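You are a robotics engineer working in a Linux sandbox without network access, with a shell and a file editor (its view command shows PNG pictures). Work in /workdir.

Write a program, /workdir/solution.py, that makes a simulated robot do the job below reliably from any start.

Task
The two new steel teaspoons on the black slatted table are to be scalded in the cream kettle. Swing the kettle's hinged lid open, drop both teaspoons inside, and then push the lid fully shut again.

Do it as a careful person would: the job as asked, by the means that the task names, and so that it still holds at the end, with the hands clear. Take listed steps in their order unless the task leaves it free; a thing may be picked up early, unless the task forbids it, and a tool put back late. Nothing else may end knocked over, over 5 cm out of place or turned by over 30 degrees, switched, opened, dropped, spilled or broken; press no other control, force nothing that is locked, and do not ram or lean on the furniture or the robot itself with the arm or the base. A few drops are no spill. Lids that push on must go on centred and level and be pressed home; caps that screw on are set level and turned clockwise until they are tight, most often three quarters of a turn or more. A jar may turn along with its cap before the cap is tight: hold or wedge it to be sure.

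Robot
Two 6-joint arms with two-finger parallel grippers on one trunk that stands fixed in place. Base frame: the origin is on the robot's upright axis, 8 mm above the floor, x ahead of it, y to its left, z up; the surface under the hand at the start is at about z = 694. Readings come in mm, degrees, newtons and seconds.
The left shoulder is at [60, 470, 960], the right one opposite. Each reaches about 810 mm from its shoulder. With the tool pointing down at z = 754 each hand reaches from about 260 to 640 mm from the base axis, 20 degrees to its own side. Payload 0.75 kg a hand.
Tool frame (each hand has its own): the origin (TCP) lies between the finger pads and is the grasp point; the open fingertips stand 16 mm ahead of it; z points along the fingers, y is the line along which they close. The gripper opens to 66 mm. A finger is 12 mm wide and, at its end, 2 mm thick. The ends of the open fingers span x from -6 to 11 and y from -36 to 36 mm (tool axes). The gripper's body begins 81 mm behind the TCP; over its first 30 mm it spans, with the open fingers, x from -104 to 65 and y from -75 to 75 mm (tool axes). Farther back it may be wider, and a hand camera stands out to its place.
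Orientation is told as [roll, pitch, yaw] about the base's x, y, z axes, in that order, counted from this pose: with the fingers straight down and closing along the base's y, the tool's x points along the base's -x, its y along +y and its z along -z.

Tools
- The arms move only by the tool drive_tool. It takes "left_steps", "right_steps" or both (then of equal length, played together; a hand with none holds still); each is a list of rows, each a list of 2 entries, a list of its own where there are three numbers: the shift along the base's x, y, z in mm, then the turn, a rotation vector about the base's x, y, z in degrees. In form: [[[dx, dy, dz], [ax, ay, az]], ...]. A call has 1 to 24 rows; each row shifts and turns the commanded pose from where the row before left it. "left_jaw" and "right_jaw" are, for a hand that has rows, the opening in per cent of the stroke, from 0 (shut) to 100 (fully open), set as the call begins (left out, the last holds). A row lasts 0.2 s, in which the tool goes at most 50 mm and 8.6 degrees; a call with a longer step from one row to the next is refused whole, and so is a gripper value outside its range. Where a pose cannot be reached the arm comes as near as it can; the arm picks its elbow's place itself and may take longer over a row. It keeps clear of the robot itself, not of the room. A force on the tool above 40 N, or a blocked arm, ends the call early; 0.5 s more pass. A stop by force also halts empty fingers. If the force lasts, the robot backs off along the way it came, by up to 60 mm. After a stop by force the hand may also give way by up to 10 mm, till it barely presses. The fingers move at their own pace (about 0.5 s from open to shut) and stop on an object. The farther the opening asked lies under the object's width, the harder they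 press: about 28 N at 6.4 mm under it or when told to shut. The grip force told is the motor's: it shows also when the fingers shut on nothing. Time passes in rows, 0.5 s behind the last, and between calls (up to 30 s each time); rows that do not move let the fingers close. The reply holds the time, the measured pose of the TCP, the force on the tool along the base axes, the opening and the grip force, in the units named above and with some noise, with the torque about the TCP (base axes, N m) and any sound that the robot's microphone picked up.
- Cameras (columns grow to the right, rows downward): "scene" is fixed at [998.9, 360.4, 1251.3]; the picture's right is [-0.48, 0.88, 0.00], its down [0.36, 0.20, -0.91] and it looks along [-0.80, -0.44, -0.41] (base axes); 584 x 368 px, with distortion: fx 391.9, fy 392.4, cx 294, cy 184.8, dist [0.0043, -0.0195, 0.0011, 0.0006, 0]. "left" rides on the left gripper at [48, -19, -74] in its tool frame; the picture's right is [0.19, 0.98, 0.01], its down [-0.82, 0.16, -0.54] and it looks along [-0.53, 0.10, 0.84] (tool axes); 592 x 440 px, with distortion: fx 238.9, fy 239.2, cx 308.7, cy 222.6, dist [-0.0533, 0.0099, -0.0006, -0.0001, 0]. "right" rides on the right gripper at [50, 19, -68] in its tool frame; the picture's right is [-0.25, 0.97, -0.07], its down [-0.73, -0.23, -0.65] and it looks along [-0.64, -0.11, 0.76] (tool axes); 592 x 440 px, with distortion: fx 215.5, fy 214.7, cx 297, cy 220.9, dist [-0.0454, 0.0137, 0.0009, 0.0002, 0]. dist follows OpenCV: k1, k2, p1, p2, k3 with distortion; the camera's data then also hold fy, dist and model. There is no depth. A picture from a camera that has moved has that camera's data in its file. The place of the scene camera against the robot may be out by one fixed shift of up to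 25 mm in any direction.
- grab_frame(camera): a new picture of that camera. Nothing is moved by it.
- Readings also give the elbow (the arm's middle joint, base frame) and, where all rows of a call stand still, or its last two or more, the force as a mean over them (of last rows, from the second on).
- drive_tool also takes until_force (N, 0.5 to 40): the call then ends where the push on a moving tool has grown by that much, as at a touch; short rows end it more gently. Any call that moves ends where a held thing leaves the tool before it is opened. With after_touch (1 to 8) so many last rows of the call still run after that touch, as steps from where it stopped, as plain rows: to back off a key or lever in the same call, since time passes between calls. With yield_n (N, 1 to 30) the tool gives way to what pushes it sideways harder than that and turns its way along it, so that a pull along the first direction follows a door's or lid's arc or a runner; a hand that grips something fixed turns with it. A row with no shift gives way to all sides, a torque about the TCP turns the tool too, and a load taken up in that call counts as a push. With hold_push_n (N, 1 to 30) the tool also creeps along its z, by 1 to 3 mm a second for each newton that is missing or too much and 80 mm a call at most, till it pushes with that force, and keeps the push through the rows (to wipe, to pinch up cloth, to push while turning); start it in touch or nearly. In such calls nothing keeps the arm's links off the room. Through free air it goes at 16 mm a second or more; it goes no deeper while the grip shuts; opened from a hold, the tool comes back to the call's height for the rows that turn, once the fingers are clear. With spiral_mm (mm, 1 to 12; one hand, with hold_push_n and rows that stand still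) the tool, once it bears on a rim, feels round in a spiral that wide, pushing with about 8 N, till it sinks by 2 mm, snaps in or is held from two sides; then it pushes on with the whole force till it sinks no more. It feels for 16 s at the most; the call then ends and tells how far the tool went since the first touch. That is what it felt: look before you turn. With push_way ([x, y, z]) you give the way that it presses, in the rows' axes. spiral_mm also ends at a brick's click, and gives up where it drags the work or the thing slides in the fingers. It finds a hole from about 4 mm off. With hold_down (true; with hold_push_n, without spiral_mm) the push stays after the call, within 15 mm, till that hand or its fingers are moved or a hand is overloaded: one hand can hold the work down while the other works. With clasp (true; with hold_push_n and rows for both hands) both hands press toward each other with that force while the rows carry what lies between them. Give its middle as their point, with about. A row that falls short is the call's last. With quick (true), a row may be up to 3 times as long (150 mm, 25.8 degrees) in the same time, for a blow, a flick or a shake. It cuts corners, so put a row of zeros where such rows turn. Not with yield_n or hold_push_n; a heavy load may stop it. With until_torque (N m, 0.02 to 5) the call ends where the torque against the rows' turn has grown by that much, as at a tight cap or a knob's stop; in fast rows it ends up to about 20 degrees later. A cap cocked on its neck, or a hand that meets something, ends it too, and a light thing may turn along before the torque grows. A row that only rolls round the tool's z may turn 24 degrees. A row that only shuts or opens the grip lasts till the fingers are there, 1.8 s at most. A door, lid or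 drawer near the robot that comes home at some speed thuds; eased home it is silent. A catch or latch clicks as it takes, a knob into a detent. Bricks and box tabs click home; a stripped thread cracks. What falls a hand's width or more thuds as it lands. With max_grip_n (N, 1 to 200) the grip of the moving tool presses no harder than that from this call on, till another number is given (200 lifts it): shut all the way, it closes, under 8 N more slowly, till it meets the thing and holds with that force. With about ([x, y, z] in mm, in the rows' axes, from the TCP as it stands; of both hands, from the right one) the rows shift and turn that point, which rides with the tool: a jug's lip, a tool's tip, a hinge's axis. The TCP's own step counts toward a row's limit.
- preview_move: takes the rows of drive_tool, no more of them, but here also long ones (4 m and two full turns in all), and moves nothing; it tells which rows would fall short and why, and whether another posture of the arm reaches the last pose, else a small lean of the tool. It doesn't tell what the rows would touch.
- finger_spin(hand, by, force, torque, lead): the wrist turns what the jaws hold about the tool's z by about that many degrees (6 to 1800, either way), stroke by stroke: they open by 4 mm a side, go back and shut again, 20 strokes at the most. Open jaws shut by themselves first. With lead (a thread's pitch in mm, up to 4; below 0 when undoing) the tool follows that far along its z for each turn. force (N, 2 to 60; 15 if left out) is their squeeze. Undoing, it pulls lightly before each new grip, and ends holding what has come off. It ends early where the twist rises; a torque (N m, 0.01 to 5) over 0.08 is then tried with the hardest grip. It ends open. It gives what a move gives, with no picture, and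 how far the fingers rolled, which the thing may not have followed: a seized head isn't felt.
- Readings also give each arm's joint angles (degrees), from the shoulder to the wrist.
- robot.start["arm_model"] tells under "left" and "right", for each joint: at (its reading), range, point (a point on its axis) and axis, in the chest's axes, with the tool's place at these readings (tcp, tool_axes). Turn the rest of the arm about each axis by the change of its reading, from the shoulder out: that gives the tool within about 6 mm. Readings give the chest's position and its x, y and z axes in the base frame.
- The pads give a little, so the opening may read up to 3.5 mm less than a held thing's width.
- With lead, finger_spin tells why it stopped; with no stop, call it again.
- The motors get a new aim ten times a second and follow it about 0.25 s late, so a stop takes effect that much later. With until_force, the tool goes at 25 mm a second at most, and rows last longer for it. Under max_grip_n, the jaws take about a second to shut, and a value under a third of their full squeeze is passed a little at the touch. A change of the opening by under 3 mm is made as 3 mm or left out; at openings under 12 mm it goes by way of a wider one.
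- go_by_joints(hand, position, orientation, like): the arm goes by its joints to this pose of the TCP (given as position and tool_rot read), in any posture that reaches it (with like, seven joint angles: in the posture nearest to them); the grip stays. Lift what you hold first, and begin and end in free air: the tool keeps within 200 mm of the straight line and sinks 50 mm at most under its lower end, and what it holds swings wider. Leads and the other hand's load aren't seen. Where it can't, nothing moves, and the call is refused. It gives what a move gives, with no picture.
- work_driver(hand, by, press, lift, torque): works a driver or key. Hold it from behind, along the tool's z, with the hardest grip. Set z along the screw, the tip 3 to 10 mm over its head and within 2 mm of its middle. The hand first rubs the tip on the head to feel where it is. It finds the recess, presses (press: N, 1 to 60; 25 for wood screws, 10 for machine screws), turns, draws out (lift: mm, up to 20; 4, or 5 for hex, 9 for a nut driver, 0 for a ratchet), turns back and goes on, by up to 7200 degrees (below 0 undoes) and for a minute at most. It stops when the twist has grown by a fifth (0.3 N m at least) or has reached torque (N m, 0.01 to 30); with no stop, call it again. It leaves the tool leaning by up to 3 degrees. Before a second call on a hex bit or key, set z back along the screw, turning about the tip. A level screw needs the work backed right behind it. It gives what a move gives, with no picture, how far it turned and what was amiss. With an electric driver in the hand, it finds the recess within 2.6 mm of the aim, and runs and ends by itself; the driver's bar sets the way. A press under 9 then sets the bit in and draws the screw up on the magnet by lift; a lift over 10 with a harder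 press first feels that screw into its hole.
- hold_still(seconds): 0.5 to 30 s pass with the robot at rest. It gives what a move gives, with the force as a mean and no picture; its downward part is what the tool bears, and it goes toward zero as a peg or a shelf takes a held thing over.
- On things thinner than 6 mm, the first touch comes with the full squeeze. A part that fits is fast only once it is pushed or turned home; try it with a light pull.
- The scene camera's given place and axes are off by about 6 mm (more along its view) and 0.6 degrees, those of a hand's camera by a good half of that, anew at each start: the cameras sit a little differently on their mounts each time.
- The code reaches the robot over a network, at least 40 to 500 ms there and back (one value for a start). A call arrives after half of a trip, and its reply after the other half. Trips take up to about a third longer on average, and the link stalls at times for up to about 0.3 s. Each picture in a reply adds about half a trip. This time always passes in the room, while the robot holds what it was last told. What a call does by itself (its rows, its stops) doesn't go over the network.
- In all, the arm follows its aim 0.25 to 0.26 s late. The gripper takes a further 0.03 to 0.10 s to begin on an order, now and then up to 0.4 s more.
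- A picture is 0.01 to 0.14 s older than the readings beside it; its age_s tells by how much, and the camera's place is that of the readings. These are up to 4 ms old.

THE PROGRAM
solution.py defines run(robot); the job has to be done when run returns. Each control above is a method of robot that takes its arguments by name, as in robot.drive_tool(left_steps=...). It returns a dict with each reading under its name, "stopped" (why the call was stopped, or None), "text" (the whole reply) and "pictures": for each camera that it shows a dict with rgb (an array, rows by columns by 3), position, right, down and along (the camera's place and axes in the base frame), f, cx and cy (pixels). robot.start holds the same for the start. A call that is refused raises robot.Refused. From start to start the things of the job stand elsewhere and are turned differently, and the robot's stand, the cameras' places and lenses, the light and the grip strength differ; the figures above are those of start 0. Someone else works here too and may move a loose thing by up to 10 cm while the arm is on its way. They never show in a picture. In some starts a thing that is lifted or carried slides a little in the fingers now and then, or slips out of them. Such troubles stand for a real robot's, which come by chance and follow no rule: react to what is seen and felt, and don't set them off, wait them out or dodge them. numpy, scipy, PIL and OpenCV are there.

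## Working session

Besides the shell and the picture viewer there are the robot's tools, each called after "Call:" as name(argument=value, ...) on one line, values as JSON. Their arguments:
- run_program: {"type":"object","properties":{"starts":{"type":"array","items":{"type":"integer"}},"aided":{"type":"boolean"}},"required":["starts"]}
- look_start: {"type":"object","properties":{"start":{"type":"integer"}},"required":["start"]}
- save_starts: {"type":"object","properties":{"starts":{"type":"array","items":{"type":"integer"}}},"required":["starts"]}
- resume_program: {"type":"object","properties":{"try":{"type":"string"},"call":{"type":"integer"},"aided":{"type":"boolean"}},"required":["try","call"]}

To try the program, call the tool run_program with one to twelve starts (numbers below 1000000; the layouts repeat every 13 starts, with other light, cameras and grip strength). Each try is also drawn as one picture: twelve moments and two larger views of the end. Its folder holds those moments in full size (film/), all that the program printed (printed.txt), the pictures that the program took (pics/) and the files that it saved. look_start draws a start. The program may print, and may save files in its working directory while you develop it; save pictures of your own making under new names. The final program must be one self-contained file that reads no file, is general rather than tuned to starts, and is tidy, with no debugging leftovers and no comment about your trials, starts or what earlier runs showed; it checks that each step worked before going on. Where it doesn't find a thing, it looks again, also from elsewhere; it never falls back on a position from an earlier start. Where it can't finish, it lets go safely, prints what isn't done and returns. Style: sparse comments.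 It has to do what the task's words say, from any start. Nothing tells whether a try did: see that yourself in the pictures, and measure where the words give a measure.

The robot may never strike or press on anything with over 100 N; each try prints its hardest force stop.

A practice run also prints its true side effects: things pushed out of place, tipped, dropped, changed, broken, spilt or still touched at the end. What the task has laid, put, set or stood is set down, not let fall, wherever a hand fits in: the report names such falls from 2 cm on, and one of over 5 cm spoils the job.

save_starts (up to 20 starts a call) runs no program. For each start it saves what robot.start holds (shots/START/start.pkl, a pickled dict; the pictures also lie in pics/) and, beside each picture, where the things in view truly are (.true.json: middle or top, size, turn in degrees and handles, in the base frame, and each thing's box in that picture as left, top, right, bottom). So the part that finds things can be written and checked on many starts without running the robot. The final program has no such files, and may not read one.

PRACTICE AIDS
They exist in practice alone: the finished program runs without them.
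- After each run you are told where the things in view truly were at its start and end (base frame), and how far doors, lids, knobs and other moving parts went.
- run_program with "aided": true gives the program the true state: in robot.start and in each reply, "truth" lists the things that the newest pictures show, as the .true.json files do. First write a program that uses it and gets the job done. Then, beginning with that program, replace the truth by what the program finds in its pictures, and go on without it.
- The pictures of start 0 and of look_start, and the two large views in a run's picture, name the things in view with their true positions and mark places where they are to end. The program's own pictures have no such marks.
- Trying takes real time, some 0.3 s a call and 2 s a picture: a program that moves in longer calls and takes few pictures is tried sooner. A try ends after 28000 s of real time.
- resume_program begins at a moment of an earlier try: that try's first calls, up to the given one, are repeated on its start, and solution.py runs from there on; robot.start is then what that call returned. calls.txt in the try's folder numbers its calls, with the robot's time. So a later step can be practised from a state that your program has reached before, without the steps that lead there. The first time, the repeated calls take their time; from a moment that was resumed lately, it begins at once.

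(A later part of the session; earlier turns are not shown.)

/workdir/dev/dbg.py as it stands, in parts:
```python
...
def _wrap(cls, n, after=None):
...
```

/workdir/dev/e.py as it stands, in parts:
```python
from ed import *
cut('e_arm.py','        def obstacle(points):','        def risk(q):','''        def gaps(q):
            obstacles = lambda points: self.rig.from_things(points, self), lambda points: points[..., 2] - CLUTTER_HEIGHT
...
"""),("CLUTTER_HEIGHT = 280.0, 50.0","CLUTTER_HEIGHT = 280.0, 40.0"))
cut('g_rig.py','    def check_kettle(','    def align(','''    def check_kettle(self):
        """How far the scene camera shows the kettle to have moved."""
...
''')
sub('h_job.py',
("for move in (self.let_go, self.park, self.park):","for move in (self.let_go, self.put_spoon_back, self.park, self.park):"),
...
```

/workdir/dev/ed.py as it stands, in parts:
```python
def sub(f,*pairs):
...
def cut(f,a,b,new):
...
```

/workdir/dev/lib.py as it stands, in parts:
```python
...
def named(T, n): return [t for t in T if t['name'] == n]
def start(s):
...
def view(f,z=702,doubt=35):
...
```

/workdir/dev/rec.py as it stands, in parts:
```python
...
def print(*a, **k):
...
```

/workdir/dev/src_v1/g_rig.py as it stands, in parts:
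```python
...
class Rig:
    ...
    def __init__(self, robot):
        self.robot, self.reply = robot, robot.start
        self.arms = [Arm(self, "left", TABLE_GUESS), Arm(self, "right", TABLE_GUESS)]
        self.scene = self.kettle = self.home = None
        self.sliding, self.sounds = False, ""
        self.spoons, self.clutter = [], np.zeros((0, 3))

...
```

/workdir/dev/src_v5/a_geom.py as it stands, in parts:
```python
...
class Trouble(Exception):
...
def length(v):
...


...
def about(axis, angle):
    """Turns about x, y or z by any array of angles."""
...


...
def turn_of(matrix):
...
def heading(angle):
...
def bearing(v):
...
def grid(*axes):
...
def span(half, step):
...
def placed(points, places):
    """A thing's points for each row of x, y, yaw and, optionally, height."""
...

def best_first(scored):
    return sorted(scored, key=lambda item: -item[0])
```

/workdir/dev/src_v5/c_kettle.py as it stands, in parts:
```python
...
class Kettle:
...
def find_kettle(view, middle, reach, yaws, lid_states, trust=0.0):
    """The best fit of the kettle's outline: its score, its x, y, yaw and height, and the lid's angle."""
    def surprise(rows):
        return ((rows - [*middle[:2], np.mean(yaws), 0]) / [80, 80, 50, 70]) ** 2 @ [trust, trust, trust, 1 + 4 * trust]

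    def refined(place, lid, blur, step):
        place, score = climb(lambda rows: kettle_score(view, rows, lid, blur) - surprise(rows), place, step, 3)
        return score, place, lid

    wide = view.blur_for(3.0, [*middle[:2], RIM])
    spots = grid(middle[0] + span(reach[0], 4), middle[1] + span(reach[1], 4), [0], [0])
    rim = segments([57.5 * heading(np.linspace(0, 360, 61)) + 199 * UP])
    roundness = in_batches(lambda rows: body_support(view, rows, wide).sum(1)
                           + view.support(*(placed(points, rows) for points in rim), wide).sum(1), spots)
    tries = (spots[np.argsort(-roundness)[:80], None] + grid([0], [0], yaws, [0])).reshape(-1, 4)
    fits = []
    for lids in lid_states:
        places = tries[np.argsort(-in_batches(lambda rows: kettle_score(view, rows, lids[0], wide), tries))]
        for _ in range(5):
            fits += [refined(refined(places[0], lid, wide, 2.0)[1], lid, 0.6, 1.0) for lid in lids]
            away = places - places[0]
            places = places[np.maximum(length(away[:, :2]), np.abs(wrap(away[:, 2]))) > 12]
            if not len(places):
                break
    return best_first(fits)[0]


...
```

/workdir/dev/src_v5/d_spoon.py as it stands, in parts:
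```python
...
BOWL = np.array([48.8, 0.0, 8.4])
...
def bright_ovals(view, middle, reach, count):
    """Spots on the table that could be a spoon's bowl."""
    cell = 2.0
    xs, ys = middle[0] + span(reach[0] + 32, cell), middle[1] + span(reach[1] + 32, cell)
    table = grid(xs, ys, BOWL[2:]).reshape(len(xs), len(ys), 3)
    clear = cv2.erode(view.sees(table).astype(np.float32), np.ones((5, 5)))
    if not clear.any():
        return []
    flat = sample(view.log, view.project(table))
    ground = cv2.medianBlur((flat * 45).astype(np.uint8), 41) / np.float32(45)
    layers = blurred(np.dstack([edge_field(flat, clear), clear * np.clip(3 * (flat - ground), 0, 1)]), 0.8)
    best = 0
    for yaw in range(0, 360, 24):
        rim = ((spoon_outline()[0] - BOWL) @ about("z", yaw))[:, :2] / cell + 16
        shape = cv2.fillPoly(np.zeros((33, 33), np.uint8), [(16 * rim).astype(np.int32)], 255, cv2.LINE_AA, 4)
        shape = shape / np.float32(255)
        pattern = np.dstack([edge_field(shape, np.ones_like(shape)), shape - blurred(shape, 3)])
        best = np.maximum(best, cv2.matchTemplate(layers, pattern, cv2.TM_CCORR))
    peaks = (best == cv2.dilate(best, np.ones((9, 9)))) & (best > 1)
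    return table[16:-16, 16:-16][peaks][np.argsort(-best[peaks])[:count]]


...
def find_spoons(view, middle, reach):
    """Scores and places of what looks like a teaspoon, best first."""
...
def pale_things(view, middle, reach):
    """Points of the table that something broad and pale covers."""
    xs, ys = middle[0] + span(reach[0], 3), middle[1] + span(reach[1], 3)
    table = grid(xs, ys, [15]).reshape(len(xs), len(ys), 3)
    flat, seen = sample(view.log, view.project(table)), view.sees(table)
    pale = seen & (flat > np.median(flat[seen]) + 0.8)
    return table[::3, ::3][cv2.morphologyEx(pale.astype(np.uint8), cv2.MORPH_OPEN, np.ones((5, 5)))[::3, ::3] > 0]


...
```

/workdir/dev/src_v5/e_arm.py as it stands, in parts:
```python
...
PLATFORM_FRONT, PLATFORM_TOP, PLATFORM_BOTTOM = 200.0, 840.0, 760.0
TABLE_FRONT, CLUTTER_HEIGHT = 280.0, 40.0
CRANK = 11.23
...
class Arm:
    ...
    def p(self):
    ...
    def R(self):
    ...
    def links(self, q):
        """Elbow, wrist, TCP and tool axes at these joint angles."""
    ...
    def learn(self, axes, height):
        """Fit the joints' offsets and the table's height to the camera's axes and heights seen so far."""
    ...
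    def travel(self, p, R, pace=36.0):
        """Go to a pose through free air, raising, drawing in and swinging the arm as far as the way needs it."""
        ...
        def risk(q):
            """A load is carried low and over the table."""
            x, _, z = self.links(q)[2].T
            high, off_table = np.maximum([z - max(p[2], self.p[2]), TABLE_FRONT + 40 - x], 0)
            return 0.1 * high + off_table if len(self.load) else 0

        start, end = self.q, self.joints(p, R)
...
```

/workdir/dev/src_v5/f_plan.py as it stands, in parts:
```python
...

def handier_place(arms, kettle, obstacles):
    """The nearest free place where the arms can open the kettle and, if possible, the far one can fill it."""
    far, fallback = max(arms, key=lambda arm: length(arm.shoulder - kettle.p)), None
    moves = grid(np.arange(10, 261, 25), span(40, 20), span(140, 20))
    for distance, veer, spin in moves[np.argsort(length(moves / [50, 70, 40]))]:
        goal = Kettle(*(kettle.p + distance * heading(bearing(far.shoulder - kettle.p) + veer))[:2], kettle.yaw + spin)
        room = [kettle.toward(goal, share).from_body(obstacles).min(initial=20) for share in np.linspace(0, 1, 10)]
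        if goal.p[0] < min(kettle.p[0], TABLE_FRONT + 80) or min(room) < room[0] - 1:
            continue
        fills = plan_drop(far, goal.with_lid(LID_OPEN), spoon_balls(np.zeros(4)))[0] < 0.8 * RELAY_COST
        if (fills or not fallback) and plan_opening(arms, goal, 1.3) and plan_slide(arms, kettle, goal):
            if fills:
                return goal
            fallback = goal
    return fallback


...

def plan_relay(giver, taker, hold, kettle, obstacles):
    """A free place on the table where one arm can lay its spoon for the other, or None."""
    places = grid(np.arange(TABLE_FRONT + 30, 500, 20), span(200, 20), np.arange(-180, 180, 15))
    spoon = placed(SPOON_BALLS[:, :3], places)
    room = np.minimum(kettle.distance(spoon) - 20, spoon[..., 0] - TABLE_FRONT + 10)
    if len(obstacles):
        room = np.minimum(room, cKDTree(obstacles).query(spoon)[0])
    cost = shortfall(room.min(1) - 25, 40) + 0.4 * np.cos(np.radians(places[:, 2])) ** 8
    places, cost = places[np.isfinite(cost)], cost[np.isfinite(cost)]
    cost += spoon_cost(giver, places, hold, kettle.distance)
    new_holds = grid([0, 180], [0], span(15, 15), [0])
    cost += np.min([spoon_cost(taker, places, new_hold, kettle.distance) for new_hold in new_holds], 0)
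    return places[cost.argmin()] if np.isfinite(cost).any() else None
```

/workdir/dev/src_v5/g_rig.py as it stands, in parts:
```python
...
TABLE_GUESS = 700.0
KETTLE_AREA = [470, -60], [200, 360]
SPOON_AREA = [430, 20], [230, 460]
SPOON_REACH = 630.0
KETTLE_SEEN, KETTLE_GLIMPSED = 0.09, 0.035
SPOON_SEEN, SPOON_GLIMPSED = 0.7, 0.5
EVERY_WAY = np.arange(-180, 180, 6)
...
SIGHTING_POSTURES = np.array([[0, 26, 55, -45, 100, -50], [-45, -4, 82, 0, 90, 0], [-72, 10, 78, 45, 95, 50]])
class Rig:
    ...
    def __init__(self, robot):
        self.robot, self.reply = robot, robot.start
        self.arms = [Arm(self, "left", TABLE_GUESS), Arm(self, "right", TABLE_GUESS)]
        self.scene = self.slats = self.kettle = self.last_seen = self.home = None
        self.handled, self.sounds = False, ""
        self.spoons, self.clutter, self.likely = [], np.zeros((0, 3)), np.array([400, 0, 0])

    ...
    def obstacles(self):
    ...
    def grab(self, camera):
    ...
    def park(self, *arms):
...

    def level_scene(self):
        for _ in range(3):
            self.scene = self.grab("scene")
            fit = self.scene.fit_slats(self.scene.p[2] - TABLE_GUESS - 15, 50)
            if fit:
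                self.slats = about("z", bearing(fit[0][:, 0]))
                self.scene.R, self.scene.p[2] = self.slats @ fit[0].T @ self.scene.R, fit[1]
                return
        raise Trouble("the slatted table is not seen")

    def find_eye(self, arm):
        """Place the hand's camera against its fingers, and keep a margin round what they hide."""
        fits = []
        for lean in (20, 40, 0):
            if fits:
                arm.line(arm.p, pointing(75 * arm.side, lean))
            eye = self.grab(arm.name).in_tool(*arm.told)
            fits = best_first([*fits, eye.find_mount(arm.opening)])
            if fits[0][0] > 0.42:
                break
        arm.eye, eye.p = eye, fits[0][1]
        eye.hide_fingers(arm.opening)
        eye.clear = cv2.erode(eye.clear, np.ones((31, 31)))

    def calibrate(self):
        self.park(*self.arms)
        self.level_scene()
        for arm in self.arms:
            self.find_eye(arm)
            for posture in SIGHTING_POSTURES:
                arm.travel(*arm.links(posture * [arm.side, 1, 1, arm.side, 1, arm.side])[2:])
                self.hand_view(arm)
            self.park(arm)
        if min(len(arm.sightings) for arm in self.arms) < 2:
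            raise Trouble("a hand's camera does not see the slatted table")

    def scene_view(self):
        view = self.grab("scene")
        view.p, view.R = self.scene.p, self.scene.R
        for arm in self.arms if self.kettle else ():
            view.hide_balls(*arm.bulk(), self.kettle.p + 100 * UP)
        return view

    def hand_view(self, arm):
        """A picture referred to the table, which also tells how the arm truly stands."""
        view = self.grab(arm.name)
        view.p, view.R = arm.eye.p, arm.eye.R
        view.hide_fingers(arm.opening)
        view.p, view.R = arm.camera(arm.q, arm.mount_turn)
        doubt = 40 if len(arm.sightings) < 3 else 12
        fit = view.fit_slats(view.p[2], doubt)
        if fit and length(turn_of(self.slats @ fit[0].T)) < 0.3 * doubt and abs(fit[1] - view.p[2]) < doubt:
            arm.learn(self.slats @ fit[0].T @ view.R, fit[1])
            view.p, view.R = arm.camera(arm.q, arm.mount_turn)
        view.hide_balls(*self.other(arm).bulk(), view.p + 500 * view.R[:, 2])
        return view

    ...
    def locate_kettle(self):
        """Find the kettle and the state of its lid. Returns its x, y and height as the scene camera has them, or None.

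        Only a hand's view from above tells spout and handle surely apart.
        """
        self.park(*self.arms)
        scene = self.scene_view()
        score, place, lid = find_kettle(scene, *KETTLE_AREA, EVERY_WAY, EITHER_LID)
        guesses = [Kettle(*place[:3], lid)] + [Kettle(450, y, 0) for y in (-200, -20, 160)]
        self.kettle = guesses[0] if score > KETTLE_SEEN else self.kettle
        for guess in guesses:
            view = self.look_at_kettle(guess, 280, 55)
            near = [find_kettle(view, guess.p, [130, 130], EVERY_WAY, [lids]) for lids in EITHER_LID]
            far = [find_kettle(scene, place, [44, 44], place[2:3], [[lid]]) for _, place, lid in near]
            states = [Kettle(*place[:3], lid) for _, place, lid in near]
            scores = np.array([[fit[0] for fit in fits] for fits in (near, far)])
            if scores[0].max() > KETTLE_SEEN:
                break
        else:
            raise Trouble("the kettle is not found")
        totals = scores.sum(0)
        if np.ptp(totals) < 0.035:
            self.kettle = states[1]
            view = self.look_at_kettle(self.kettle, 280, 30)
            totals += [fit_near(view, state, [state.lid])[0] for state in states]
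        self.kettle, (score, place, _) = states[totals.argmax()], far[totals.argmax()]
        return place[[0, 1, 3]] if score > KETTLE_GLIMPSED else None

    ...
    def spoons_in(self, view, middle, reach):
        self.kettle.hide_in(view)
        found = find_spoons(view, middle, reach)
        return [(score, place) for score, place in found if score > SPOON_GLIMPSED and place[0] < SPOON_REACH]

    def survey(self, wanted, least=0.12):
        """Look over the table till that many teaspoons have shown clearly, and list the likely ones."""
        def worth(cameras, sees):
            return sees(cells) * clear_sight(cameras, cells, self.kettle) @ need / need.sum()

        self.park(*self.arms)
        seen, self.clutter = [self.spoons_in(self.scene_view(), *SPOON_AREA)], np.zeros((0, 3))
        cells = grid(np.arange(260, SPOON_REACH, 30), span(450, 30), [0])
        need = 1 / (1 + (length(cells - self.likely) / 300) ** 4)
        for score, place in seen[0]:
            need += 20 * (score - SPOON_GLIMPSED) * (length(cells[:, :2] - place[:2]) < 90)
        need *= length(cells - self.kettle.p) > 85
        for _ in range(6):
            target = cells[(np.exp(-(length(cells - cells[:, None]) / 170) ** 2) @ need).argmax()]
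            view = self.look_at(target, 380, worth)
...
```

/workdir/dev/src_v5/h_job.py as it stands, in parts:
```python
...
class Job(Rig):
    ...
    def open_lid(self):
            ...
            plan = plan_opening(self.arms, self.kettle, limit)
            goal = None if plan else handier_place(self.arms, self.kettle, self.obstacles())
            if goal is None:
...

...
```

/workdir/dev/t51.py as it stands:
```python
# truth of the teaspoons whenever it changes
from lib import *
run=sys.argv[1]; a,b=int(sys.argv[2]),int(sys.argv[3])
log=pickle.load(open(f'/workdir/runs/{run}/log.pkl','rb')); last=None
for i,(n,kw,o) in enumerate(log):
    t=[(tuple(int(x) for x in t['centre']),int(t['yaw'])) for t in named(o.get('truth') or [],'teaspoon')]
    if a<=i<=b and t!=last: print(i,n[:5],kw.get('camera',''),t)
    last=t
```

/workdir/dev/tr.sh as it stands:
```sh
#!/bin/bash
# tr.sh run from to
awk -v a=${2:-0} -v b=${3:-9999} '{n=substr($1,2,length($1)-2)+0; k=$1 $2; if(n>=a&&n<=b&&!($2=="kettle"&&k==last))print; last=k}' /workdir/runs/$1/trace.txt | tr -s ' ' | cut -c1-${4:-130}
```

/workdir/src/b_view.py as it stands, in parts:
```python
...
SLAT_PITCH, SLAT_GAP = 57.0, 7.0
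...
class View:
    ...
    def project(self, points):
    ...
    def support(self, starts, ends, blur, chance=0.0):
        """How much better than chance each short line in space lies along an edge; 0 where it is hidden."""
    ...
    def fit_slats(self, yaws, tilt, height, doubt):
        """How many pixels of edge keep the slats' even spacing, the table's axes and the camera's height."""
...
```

View /workdir/dev/m1.png

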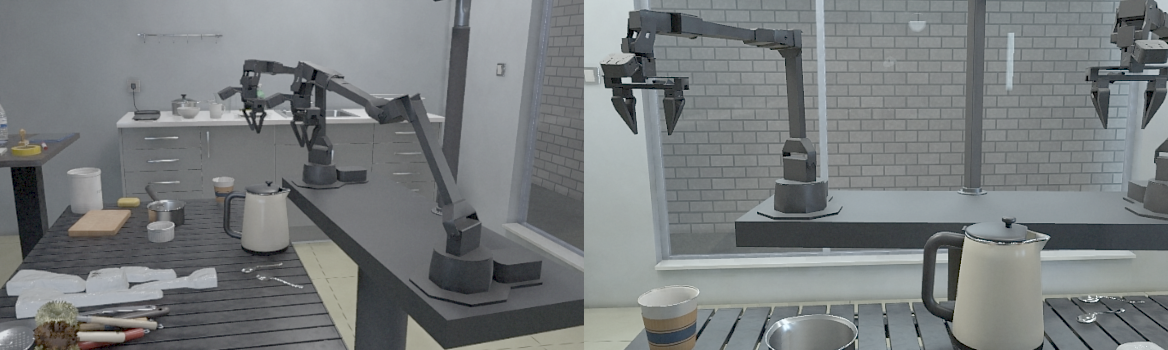

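```bash
cd /workdir/dev; python - <<'E'
from ed import *
sub('a_geom.py',('''def best_first(''','''def patch(middle, reach, step, height):
    """Rows and columns of points round a place, reaching that far along and across its yaw."""
    along, across = span(reach[0], step), span(reach[1], step)
    return placed(grid(along, across, [height]), middle[:3]).reshape(len(along), len(across), 3)


def best_first('''))
open('/workdir/src/b_view.py','a').write('''
    def table_front(self, yaw):
        """How far from the robot's axis the slats begin."""
        points = patch([*(300 * heading(yaw)[:2]), yaw], [200, 700], 2, 0)
        phases = np.exp(2j * np.pi * points[0] @ heading(yaw + 90) / SLAT_PITCH)
        rhythm = np.abs(self.support(points, points + heading(yaw), 1.0) @ phases)
        return points[np.argmax(rhythm > rhythm.max() / 2), 0] @ heading(yaw)


class Table:
    """Its slats run along yaw and begin at the front edge."""

    def __init__(self, yaw):
        self.yaw, self.R, self.front = yaw, about("z", yaw), None

    def place(self, along, across):
        """The place that far from the robot's axis, with the slats' yaw."""
        return self.R @ [along, across, self.yaw]

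    def from_edge(self, points):
        return points @ self.R[:, 0] - self.front
''')
sub('c_kettle.py',("    spots = grid(middle[0] + span(reach[0], 4), middle[1] + span(reach[1], 4), [0], [0])\n",
"    spots = patch(middle, reach, 4, 0).reshape(-1, 3) @ np.eye(3, 4)\n"))
sub('d_spoon.py',('''    xs, ys = middle[0] + span(reach[0] + 32, cell), middle[1] + span(reach[1] + 32, cell)
    table = grid(xs, ys, BOWL[2:]).reshape(len(xs), len(ys), 3)
''','''    table = patch(middle, np.add(reach, 32), cell, BOWL[2])
'''),('''    xs, ys = middle[0] + span(reach[0], 3), middle[1] + span(reach[1], 3)
    table = grid(xs, ys, [15]).reshape(len(xs), len(ys), 3)
''','''    table = patch(middle, reach, 3, 15)
'''))
sub('e_arm.py',("TABLE_FRONT, CLUTTER_HEIGHT = 280.0, 40.0","CLUTTER_HEIGHT = 40.0"),
('''            x, _, z = self.links(q)[2].T
            high, off_table = np.maximum([z - max(p[2], self.p[2]), TABLE_FRONT + 40 - x], 0)
            return 0.1 * high + off_table if len(self.load) else 0
''','''            if not len(self.load):
                return 0
            tool = self.links(q)[2]
            return [0.1, 1] @ np.maximum([tool[:, 2] - max(p[2], self.p[2]), 40 - self.rig.table.from_edge(tool)], 0)
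'''))
sub('f_plan.py',("def handier_place(arms, kettle, obstacles):","def handier_place(arms, kettle, table, obstacles):"),
("span(40, 20), span(140, 20))","span(80, 20), span(140, 20))"),
("goal.p[0] < min(kettle.p[0], TABLE_FRONT + 80)","table.from_edge(goal.p) < min(table.from_edge(kettle.p), 80)"),
("def plan_relay(giver, taker, hold, kettle, obstacles):","def plan_relay(giver, taker, hold, kettle, table, obstacles):"),
("np.arange(TABLE_FRONT + 30, 500, 20)","np.arange(PLATFORM_FRONT + 100, 520, 20)"),
("spoon[..., 0] - TABLE_FRONT + 10","table.from_edge(spoon) + 10"))
sub('h_job.py',("self.kettle, self.obstacles())","self.kettle, self.table, self.obstacles())"))
sub('g_rig.py',('''KETTLE_AREA = [470, -60], [200, 360]
SPOON_AREA = [430, 20], [230, 460]
SPOON_REACH = 630.0
''','''# Where to search: the middle and the reach, along and across the slats.
KETTLE_MIDDLE, KETTLE_REACH = (470, -60), (200, 360)
SPOON_MIDDLE, SPOON_REACH = (430, 20), (230, 460)
FARTHEST_SPOON = 630.0
'''),
("self.scene = self.slats = self.kettle = self.last_seen = self.home = None","self.scene = self.table = self.kettle = self.last_seen = self.home = self.likely = None"),
("self.spoons, self.clutter, self.likely = [], np.zeros((0, 3)), np.array([400, 0, 0])","self.spoons, self.clutter = [], np.zeros((0, 3))"),
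('''        fit = view.fit_slats(view.p[2], doubt)
        if fit and length(turn_of(self.slats @ fit[0].T)) < 0.3 * doubt and abs(fit[1] - view.p[2]) < doubt:
            arm.learn(self.slats @ fit[0].T @ view.R, fit[1])
''','''        merit, axes, height = view.fit_slats(self.table.yaw + span(15, 0.5), 9, view.p[2], doubt)
        if merit and length(turn_of(self.table.R @ axes.T)) < 0.3 * doubt and abs(height - view.p[2]) < doubt:
            arm.learn(self.table.R @ axes.T @ view.R, height)
'''),
("find_kettle(scene, *KETTLE_AREA, EVERY_WAY","find_kettle(scene, self.table.place(*KETTLE_MIDDLE), KETTLE_REACH, EVERY_WAY"),
("[Kettle(450, y, 0) for y in (-200, -20, 160)]","[Kettle(*self.table.place(450, across)) for across in (-200, -20, 160)]"),
('''        found = find_spoons(view, middle, reach)
        return [(score, place) for score, place in found if score > SPOON_GLIMPSED and place[0] < SPOON_REACH]
''','''        return [(score, place) for score, place in find_spoons(view, middle, reach)
                if score > SPOON_GLIMPSED and place @ self.table.R[:, 0] < FARTHEST_SPOON]
'''),
('''        seen, self.clutter = [self.spoons_in(self.scene_view(), *SPOON_AREA)], np.zeros((0, 3))
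        cells = grid(np.arange(260, SPOON_REACH, 30), span(450, 30), [0])
''','''        area = self.table.place(*SPOON_MIDDLE), SPOON_REACH
        seen, self.clutter = [self.spoons_in(self.scene_view(), *area)], np.zeros((0, 3))
        cells = grid(np.arange(self.table.front, FARTHEST_SPOON, 30), span(450, 30), [0]) @ self.table.R.T
'''),("*SPOON_AREA","*area"))
cut('g_rig.py','    def level_scene','    def find_eye','''    def find_table(self):
        """Take the slats' direction from the camera that shows them best, then level the scene camera on them."""
        views = [self.grab(camera) for camera in ("left", "right", "scene")]
        merit, axes, _ = best_first(view.fit_slats(span(80, 0.5), 9, view.p[2] - TABLE_GUESS, 50) for view in views)[0]
        if not merit:
            raise Trouble("the slatted table is not seen")
        self.park(*self.arms)
        self.table, self.scene = Table(bearing(axes[:, 0])), self.grab("scene")
        self.scene.p[2] -= TABLE_GUESS
        merit, axes, height = self.scene.fit_slats(self.table.yaw + span(8, 0.5), 2.5, self.scene.p[2], 50)
        if merit and length(axes[:2, 2]) < np.radians(2.5):
            self.table = Table(bearing(axes[:, 0]))
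            self.scene.R, self.scene.p[2] = self.table.R @ axes.T @ self.scene.R, height
        self.likely = 400 * self.table.R[:, 0]

''')
cut('g_rig.py','    def calibrate','    def scene_view','''    def calibrate(self):
        self.find_table()
        fronts = []
        for arm in self.arms:
            self.find_eye(arm)
            for posture in SIGHTING_POSTURES:
                arm.travel(*arm.links(posture * [arm.side, 1, 1, arm.side, 1, arm.side])[2:])
                fronts.append(self.hand_view(arm).table_front(self.table.yaw))
            self.park(arm)
        if min(len(arm.sightings) for arm in self.arms) < 2:
            raise Trouble("a hand's camera does not see the slatted table")
        self.table.front = np.median(fronts)

''')
E
cat >> dbg.py <<'E'
_wrap(Rig, 'calibrate', lambda r, j: 'yaw %.1f front %.0f scene %s' % (j.table.yaw, j.table.front, j.scene.p))
E
./mk.sh dev/dbg.py && python style.py; python - <<'E'
from lib import *
S=sorted(int(os.path.basename(d)) for d in glob.glob('/workdir/shots/*')); A=[]
for s in S:
    d=start(s); v=View(d['pictures']['scene']); k=np.array(named(d['truth'],'kettle')[0]['centre']); r=v.p-k
    A.append([s,bearing(r),length(r),np.degrees(np.arcsin(r[2]/length(r))),*(v.project(k)/v.log.shape[::-1]),v.K[0,0]/length(r),np.median(v.rgb)])
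A=np.array(A); print(np.percentile(A[:,1:],[0,5,50,95,100],axis=0))
for j in range(1,8):
    i=np.argsort(A[:,j]); print(j,[(int(a[0]),round(a[j],2)) for a in A[i[:3]].tolist()],[(int(a[0]),round(a[j],2)) for a in A[i[-3:]].tolist()])
E
```

```text
unused ['run']
[[-128.06  679.81   16.82    0.23    0.5     0.3    51.  ]
 [ -44.98  724.51   19.04    0.27    0.56    0.38   55.  ]
 [  27.61  872.16   25.91    0.39    0.7     0.48   69.  ]
 [  86.27 1241.96   36.69    0.63    0.88    0.62   83.05]
 [ 141.48 1648.     41.75    0.73    0.91    0.67   94.  ]]
1 [(28, -128.06), (1042, -126.32), (1071, -121.45)] [(18, 104.45), (1032, 109.71), (1045, 141.48)]
2 [(1056, 679.81), (1011, 687.66), (1052, 689.55)] [(8, 1327.32), (1057, 1397.42), (1062, 1648.0)]
3 [(1038, 16.82), (1070, 17.01), (1012, 17.87)] [(1005, 39.88), (1076, 40.79), (1054, 41.75)]
4 [(1449, 0.23), (2, 0.24), (1051, 0.25)] [(16, 0.68), (29, 0.71), (1001, 0.73)]
5 [(1037, 0.5), (1000, 0.53), (1035, 0.53)] [(28, 0.9), (1005, 0.9), (1052, 0.91)]
6 [(1062, 0.3), (1037, 0.33), (1000, 0.36)] [(1003, 0.65), (1052, 0.65), (1005, 0.67)]
7 [(1332, 51.0), (1000, 52.0), (1062, 53.0)] [(10, 91.0), (1033, 92.0), (1001, 94.0)]
```

Call:
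run_program(starts=[84,16,1062,1045,1042,1056,1057,1038,1005,1052,1030,1032], aided=true)

```text
start 84: the program ran to its end; ended at 384 s after 187 calls; force stops 0; side effects: none; picture: runs/032_start84/film.png
truly, at the start (base frame, mm): kettle lid middle [453.0, 166.0, 907.0], turned to -0.0 degrees (shut 0.0, open 82.0); teaspoon middle [342.0, 273.0, 715.0], turned 19.0 degrees; kettle middle [477.0, 180.0, 806.0], turned 32.0 degrees; teaspoon middle [226.0, 393.0, 715.0], turned 3.0 degrees; sauce ladle sleeve middle [464.0, 520.0, 715.0]
truly, at the end (base frame, mm): kettle lid middle [454.0, 166.0, 907.0], turned to -0.0 degrees (shut 0.0, open 82.0); kettle middle [479.0, 180.0, 806.0], turned 30.0 degrees; sauce ladle sleeve middle [464.0, 520.0, 715.0]
truly, parts that move: kettle lid turns from 0 (shut) to 82 (open) degrees: -0 at the start, -0 to 82 on the way, -0 at the end; kettle switch turns from 0 (shut) to 14 (open) degrees: -0 at the start, -0 to -0 on the way, 0 at the end

start 16: the program ran to its end; ended at 410 s after 183 calls; force stops 0; side effects: none; picture: runs/032_start16/film.png
truly, at the start (base frame, mm): kettle lid middle [485.0, -35.0, 894.0], turned to -0.0 degrees (shut 0.0, open 82.0); teaspoon middle [382.0, 187.0, 703.0], turned -56.0 degrees; kettle middle [478.0, -62.0, 794.0], turned -104.0 degrees; teaspoon middle [306.0, 234.0, 703.0], turned -86.0 degrees; paper cup middle [571.0, -572.0, 752.0], turned -92.0 degrees
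truly, at the end (base frame, mm): kettle lid middle [489.0, -32.0, 894.0], turned to -0.0 degrees (shut 0.0, open 82.0); teaspoon middle [494.0, -26.0, 717.0], turned 124.0 degrees; kettle middle [481.0, -58.0, 794.0], turned -107.0 degrees
truly, parts that move: kettle lid turns from 0 (shut) to 82 (open) degrees: -0 at the start, -0 to 82 on the way, -0 at the end; kettle switch turns from 0 (shut) to 14 (open) degrees: -0 at the start, -0 to -0 on the way, 0 at the end

start 1062: the program ran to its end; ended at 466 s after 182 calls; force stops 0; side effects: none; picture: runs/032_start1062/film.png
truly, at the start (base frame, mm): kettle lid middle [354.0, -170.0, 907.0], turned to -0.0 degrees (shut 0.0, open 82.0); teaspoon middle [399.0, 3.0, 715.0], turned 18.0 degrees; kettle middle [380.0, -179.0, 806.0], turned -18.0 degrees; teaspoon middle [376.0, 108.0, 715.0], turned -37.0 degrees; kettle switch middle [374.0, -278.0, 730.0], turned to -0.0 degrees (shut 0.0, open 14.0)
truly, at the end (base frame, mm): kettle lid middle [362.0, -171.0, 907.0], turned to -0.0 degrees (shut 0.0, open 82.0); kettle middle [388.0, -181.0, 806.0], turned -21.0 degrees; teaspoon middle [344.0, -174.0, 737.0], turned 109.0 degrees; paper cup middle [408.0, -679.0, 764.0], turned -45.0 degrees
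truly, parts that move: kettle lid turns from 0 (shut) to 82 (open) degrees: -0 at the start, -0 to 82 on the way, -0 at the end; kettle switch turns from 0 (shut) to 14 (open) degrees: -0 at the start, -0 to -0 on the way, 0 at the end

start 1045: the program ran to its end; ended at 369 s after 176 calls; force stops 0; side effects: none; picture: runs/032_start1045/film.png
truly, at the start (base frame, mm): kettle lid middle [488.0, -12.0, 895.0], turned to -0.0 degrees (shut 0.0, open 82.0); teaspoon middle [318.0, 114.0, 703.0], turned -79.0 degrees; kettle middle [488.0, -40.0, 794.0], turned -90.0 degrees; teaspoon middle [382.0, 246.0, 703.0], turned -74.0 degrees; paper cup middle [488.0, -570.0, 752.0], turned -87.0 degrees; sauce ladle middle [598.0, 193.0, 702.0], turned -172.0 degrees; sauce ladle sleeve middle [601.0, 193.0, 703.0]
truly, at the end (base frame, mm): kettle lid middle [454.0, -69.0, 895.0], turned to -0.0 degrees (shut 0.0, open 82.0); teaspoon middle [466.0, -61.0, 717.0], turned 110.0 degrees; kettle middle [453.0, -97.0, 794.0], turned -90.0 degrees; teaspoon middle [446.0, -71.0, 717.0], turned 121.0 degrees; paper cup middle [488.0, -570.0, 752.0], turned -87.0 degrees
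truly, parts that move: kettle lid turns from 0 (shut) to 82 (open) degrees: -0 at the start, -0 to 82 on the way, -0 at the end; kettle switch turns from 0 (shut) to 14 (open) degrees: -0 at the start, -0 to -0 on the way, 0 at the end
[46] the kettle has moved

start 1042: the program ran to its end; ended at 522 s after 237 calls; force stops 0; side effects: none; picture: runs/032_start1042/film.png
truly, at the start (base frame, mm): kettle lid middle [501.0, -285.0, 899.0], turned to -0.0 degrees (shut 0.0, open 82.0); teaspoon middle [417.0, -25.0, 708.0], turned 49.0 degrees; kettle middle [509.0, -258.0, 799.0], turned 75.0 degrees; teaspoon middle [414.0, 162.0, 708.0], turned -50.0 degrees
truly, at the end (base frame, mm): kettle lid middle [503.0, -278.0, 899.0], turned to -0.0 degrees (shut 0.0, open 82.0); kettle middle [512.0, -251.0, 799.0], turned 74.0 degrees; teaspoon middle [497.0, -296.0, 722.0], turned -14.0 degrees; paper cup middle [408.0, -734.0, 757.0], turned -71.0 degrees
truly, parts that move: kettle lid turns from 0 (shut) to 82 (open) degrees: -0 at the start, -0 to 82 on the way, -0 at the end; kettle switch turns from 0 (shut) to 14 (open) degrees: -0 at the start, -0 to -0 on the way, 0 at the end
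[151] stopped in row 6 (left hand): the held thing left the tool

start 1056: the program ran to its end; ended at 413 s after 173 calls; force stops 0; side effects: none; picture: runs/032_start1056/film.png
truly, at the start (base frame, mm): kettle lid middle [485.0, -35.0, 901.0], turned to -0.0 degrees (shut 0.0, open 82.0); teaspoon middle [382.0, 188.0, 709.0], turned -56.0 degrees; kettle middle [478.0, -62.0, 800.0], turned -104.0 degrees; teaspoon middle [306.0, 234.0, 709.0], turned -86.0 degrees; kettle switch middle [378.0, -62.0, 724.0], turned to -0.0 degrees (shut 0.0, open 14.0)
truly, at the end (base frame, mm): kettle lid middle [485.0, -34.0, 901.0], turned to -0.0 degrees (shut 0.0, open 82.0); teaspoon middle [486.0, -50.0, 788.0], turned 98.0 degrees; kettle middle [478.0, -61.0, 800.0], turned -103.0 degrees; teaspoon middle [487.0, -30.0, 723.0], turned 104.0 degrees
truly, parts that move: kettle lid turns from 0 (shut) to 82 (open) degrees: -0 at the start, -0 to 81.7 on the way, -0 at the end; kettle switch turns from 0 (shut) to 14 (open) degrees: -0 at the start, -0 to -0 on the way, 0 at the end

start 1057: the program ran to its end; ended at 554 s after 235 calls; force stops 0; side effects: none; picture: runs/032_start1057/film.png
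truly, at the start (base frame, mm): kettle lid middle [496.0, -257.0, 891.0], turned to -0.0 degrees (shut 0.0, open 82.0); teaspoon middle [365.0, 91.0, 700.0], turned -18.0 degrees; kettle middle [493.0, -229.0, 791.0], turned 97.0 degrees; teaspoon middle [452.0, 241.0, 700.0], turned 119.0 degrees
truly, at the end (base frame, mm): kettle lid middle [412.0, -244.0, 891.0], turned to -0.0 degrees (shut 0.0, open 82.0); kettle middle [411.0, -216.0, 791.0], turned 94.0 degrees; paper cup middle [391.0, -663.0, 749.0], turned -108.0 degrees
truly, parts that move: kettle lid turns from 0 (shut) to 82 (open) degrees: -0 at the start, -0 to 81.9 on the way, -0 at the end; kettle switch turns from 0 (shut) to 14 (open) degrees: -0 at the start, -0 to -0 on the way, 0 at the end
[70] the kettle has moved

start 1038: the program ran to its end; ended at 498 s after 225 calls; force stops 0; side effects: none; picture: runs/032_start1038/film.png
truly, at the start (base frame, mm): kettle lid middle [418.0, -245.0, 902.0], turned to -0.0 degrees (shut 0.0, open 82.0); teaspoon middle [388.0, 4.0, 710.0], turned 156.0 degrees; kettle middle [390.0, -247.0, 801.0], turned -176.0 degrees; teaspoon middle [508.0, 23.0, 710.0], turned -98.0 degrees; kettle switch middle [360.0, -152.0, 725.0], turned to -0.0 degrees (shut 0.0, open 14.0)
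truly, at the end (base frame, mm): kettle lid middle [413.0, -246.0, 902.0], turned to -0.0 degrees (shut 0.0, open 82.0); teaspoon middle [410.0, -265.0, 725.0], turned -11.0 degrees; kettle middle [385.0, -248.0, 801.0], turned -174.0 degrees; paper cup middle [465.0, -685.0, 760.0], turned -73.0 degrees
truly, parts that move: kettle lid turns from 0 (shut) to 82 (open) degrees: -0 at the start, -0 to 82 on the way, -0 at the end; kettle switch turns from 0 (shut) to 14 (open) degrees: -0 at the start, -0 to -0 on the way, 0 at the end

start 1005: the program ran to its end; ended at 560 s after 240 calls; force stops 0; side effects: none; picture: runs/032_start1005/film.png
truly, at the start (base frame, mm): kettle lid middle [496.0, -257.0, 892.0], turned to -0.0 degrees (shut 0.0, open 82.0); teaspoon middle [365.0, 91.0, 701.0], turned -18.0 degrees; kettle middle [493.0, -229.0, 792.0], turned 97.0 degrees; teaspoon middle [452.0, 241.0, 701.0], turned 119.0 degrees
truly, at the end (base frame, mm): kettle lid middle [495.0, -263.0, 892.0], turned to -0.0 degrees (shut 0.0, open 82.0); kettle middle [492.0, -235.0, 792.0], turned 97.0 degrees; teaspoon middle [507.0, -278.0, 715.0], turned 38.0 degrees; paper cup middle [391.0, -663.0, 750.0], turned -108.0 degrees
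truly, parts that move: kettle lid turns from 0 (shut) to 82 (open) degrees: -0 at the start, -0 to 82 on the way, -0 at the end; kettle switch turns from 0 (shut) to 14 (open) degrees: -0 at the start, -0 to -0 on the way, 0 at the end

start 1052: the program ran to its end; ended at 666 s after 255 calls; force stops 0; side effects: none; picture: runs/032_start1052/film.png
truly, at the start (base frame, mm): kettle lid middle [409.0, -189.0, 896.0], turned to -0.0 degrees (shut 0.0, open 82.0); teaspoon middle [392.0, 54.0, 704.0], turned -32.0 degrees; kettle middle [409.0, -217.0, 795.0], turned -89.0 degrees; teaspoon middle [353.0, 176.0, 704.0], turned 26.0 degrees; kettle switch middle [313.0, -242.0, 719.0], turned to -0.0 degrees (shut 0.0, open 14.0)
truly, at the end (base frame, mm): kettle lid middle [418.0, -185.0, 896.0], turned to -0.0 degrees (shut 0.0, open 82.0); teaspoon middle [425.0, -173.0, 718.0], turned 135.0 degrees; kettle middle [416.0, -213.0, 795.0], turned -93.0 degrees; paper cup middle [375.0, -591.0, 753.0], turned -105.0 degrees
truly, parts that move: kettle lid turns from 0 (shut) to 82 (open) degrees: -0 at the start, -0 to 82 on the way, -0 at the end; kettle switch turns from 0 (shut) to 14 (open) degrees: -0 at the start, -0 to -0 on the way, 0 at the end
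[149] stopped in row 7 (left hand): the held thing left the tool
[184] stopped in row 24 (left hand): the held thing left the tool

start 1030: the program ran to its end; ended at 432 s after 207 calls; force stops 0; side effects: none; picture: runs/032_start1030/film.png
truly, at the start (base frame, mm): kettle lid middle [485.0, -35.0, 900.0], turned to -0.0 degrees (shut 0.0, open 82.0); teaspoon middle [382.0, 188.0, 708.0], turned -56.0 degrees; kettle middle [478.0, -62.0, 799.0], turned -104.0 degrees; teaspoon middle [306.0, 234.0, 708.0], turned -86.0 degrees; kettle switch middle [378.0, -62.0, 723.0], turned to -0.0 degrees (shut 0.0, open 14.0)
truly, at the end (base frame, mm): kettle lid middle [490.0, -30.0, 900.0], turned to -0.0 degrees (shut 0.0, open 82.0); kettle middle [482.0, -57.0, 799.0], turned -106.0 degrees
truly, parts that move: kettle lid turns from 0 (shut) to 82 (open) degrees: -0 at the start, -0 to 82 on the way, -0 at the end; kettle switch turns from 0 (shut) to 14 (open) degrees: -0 at the start, -0 to -0 on the way, 0 at the end
[140] stopped in row 6 (left hand): the held thing left the tool

start 1032: the program ran to its end; ended at 482 s after 199 calls; force stops 0; side effects: none; picture: runs/032_start1032/film.png
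truly, at the start (base frame, mm): kettle lid middle [488.0, -12.0, 905.0], turned to -0.0 degrees (shut 0.0, open 82.0); teaspoon middle [318.0, 114.0, 713.0], turned -79.0 degrees; kettle middle [488.0, -40.0, 804.0], turned -90.0 degrees; teaspoon middle [382.0, 246.0, 713.0], turned -74.0 degrees; kettle switch middle [391.0, -64.0, 728.0], turned to -0.0 degrees (shut 0.0, open 14.0)
truly, at the end (base frame, mm): kettle lid middle [445.0, 11.0, 905.0], turned to -0.0 degrees (shut 0.0, open 82.0); teaspoon middle [449.0, 3.0, 727.0], turned 16.0 degrees; kettle middle [444.0, -17.0, 804.0], turned -91.0 degrees; teaspoon middle [435.0, 10.0, 730.0], turned 119.0 degrees; paper cup middle [488.0, -570.0, 762.0], turned -87.0 degrees
truly, parts that move: kettle lid turns from 0 (shut) to 82 (open) degrees: -0 at the start, -0 to 82 on the way, -0 at the end; kettle switch turns from 0 (shut) to 14 (open) degrees: -0 at the start, -0 to -0 on the way, 0 at the end
[53] the kettle has moved
[139] stopped in row 6 (left hand): the held thing left the tool
```

```bash
cd /workdir/dev && cp -r ../src src_v6; python ver.py '032_*'; grep -h calibrate ../runs/032_*/trace.txt | tr -s ' '; ./tr.sh 032_start1052 176 200 200; python t51.py 032_start1052 180 192
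```

```text
032_start1005 tilt 1 F 30 in 2 last outside 175 of 241 150:thud 150:drop(5.5) 176:thud 176:drop(5.5) 205:click
032_start1030 tilt 4 F 32 in 2 last outside 164 of 208 123:thud 123:drop(5.5) 165:thud 165:drop(5.4) 195:click
032_start1032 tilt 1 F 35 in 2 last outside 163 of 200 123:thud 123:drop(6.0) 164:thud 164:drop(5.7) 188:click
032_start1038 tilt 2 F 28 in 1 last outside 165 of 226 141:thud 141:drop(1.7) 166:thud 166:drop(5.2) 192:click
032_start1042 tilt 1 F 29 in 2 last outside 175 of 238 133:thud 133:drop(6.0) 176:thud 176:drop(5.3) 205:click
032_start1045 tilt 3 F 28 in 2 last outside 138 of 177 118:thud 118:drop(5.8) 139:thud 139:drop(5.8) 165:click
032_start1052 tilt 6 F 26 in 2 last outside 183 of 256 131:thud 131:drop(5.8) 184:thud 244:click
032_start1056 tilt 2 F 30 in 2 last outside 135 of 174 114:thud 114:drop(5.5) 136:thud 136:drop(5.8) 162:click
032_start1057 tilt 3 F 31 in 2 last outside 173 of 236 148:thud 148:drop(5.4) 174:thud 174:drop(5.4) 201:click
032_start1062 tilt 2 F 25 in 2 last outside 137 of 183 112:thud 112:drop(5.8) 138:thud 138:drop(5.8) 168:click
032_start16 tilt 3 F 27 in 2 last outside 142 of 184 121:thud 121:drop(5.8) 143:thud 143:drop(1.7) 172:click
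032_start84 tilt 2 F 26 in 2 last outside 139 of 188 117:thud 117:drop(5.8) 140:thud 140:drop(1.7) 174:click
[24] calibrate yaw -3.3 front 242 scene [ 327.2 -785.7 559.1]
[24] calibrate yaw 6.9 front 299 scene [ 290.8 -714.6 414.5]
[24] calibrate yaw 4.0 front 240 scene [193.3 782.5 517.3]
[24] calibrate yaw -1.2 front 314 scene [714.1 824.2 428.4]
[24] calibrate yaw -6.6 front 279 scene [ 106.9 -805. 454. ]
[24] calibrate yaw 3.6 front 240 scene [-223.6 526.5 624.4]
[24] calibrate yaw -4.3 front 250 scene [ 874.6 -570.6 448.4]
[24] calibrate yaw 6.6 front 299 scene [1085.5 -87.9 392.6]
[24] calibrate yaw -3.3 front 246 scene [ 731.3 1076.6 512.9]
[24] calibrate yaw -4.1 front 270 scene [ 712.5 1346. 602.6]
[24] calibrate yaw 6.6 front 299 scene [1316.4 -175.6 421. ]
[26] calibrate yaw 39.7 front 325 scene [1235.4 251.3 397.4]
[177] learn left [-0.7 -0.2 -0. 0.4 -1.3 -0.6] [-0.1 0.3 -0. ] [ -2.4 -1.3 697.1] res [-0.1 -0.2 0. ] 0.0
[177] spoons left ((0.95 [349.4 174.8 25. ]) (0.42 [ 294.8 206.8 -157.5]) (0.40 [249.4 266.7 268.5]) (0.38 [ 436. 273.2 -168.5])) [([344.0, 176.0], 24.0)]
[177] > pick left [0. 0. 0. 0.] [349.4 174.8 25. ]
[180] settle left off [ 0.7 -1.2 0.5] F [-2.9 3.3 4.9] w 27.8
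[181] settle left off [-1.3 -0.5 -0.5] F [-4.4 6.4 6.3] w 27.8
[183] > deliver left
[184] > stand_back 
[186] > open_lid 
[187] kettle scene (0.21 [ 412.5 -182. -93.8 -1.5] 82.00) err [-4.5 1.6] -0.9 true lid 82.0
[191] learn left [-0.6 -0.1 -0. 0.4 -1.4 -0.6] [-0.1 0.3 -0. ] [ -2.4 -1.3 696.9] res [0.2 0.2 0. ] -1.8
[191] kettle left (0.18 [ 417.8 -184.8 -92.8 -2.8] 0.00) err [ 0.8 -1.1] 0.1 true lid 82.0
[194] spoons scene ((0.49 [653.4 243.6 348. ]) (0.40 [621.2 267. 5. ]) (0.36 [620. 111.3 -4.5]) (0.34 [665.6 256.8 166. ])) [([425.0, -173.0], 135.0), ([419.0, -167.0], 177.0)]
[196] learn left [-0.6 -0.2 -0. 0.4 -1.4 -0.6] [-0.1 0.3 -0. ] [ -2.4 -1.3 696.9] res [ 0.1 -0. -0. ] -0.8
[196] spoons left ((0.52 [ 516.8 -10.7 -184.5]) (0.51 [549.8 -67.2 174.5]) (0.47 [ 567.1 -120. 1. ]) (0.38 [ 512.8 40.3 -178. ])) [([419.0, -167.0], 177.0)]
[199] learn right [-0.2 0.4 -0.6 -0.5 0.8 -0.7] [-0.1 -0. -0. ] [ 3.5 -1.8 697.6] res [-0.2 -0. 0.1] 0.3
[199] spoons right ((0.72 [ 725.8 282.7 -165.5]) (0.65 [ 717.8 361.9 -132. ]) (0.49 [641. 451.5 -28.5]) (0.46 [601.2 229.5 -25.5])) []
182 drive  [((345, 175, 704), 23)]
183 drive  [((348, 174, 787), 23)]
184 drive  [((419, -167, 722), 177)]
191 grab_ left [((425, -173, 718), 135), ((419, -167, 722), 177)]
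```

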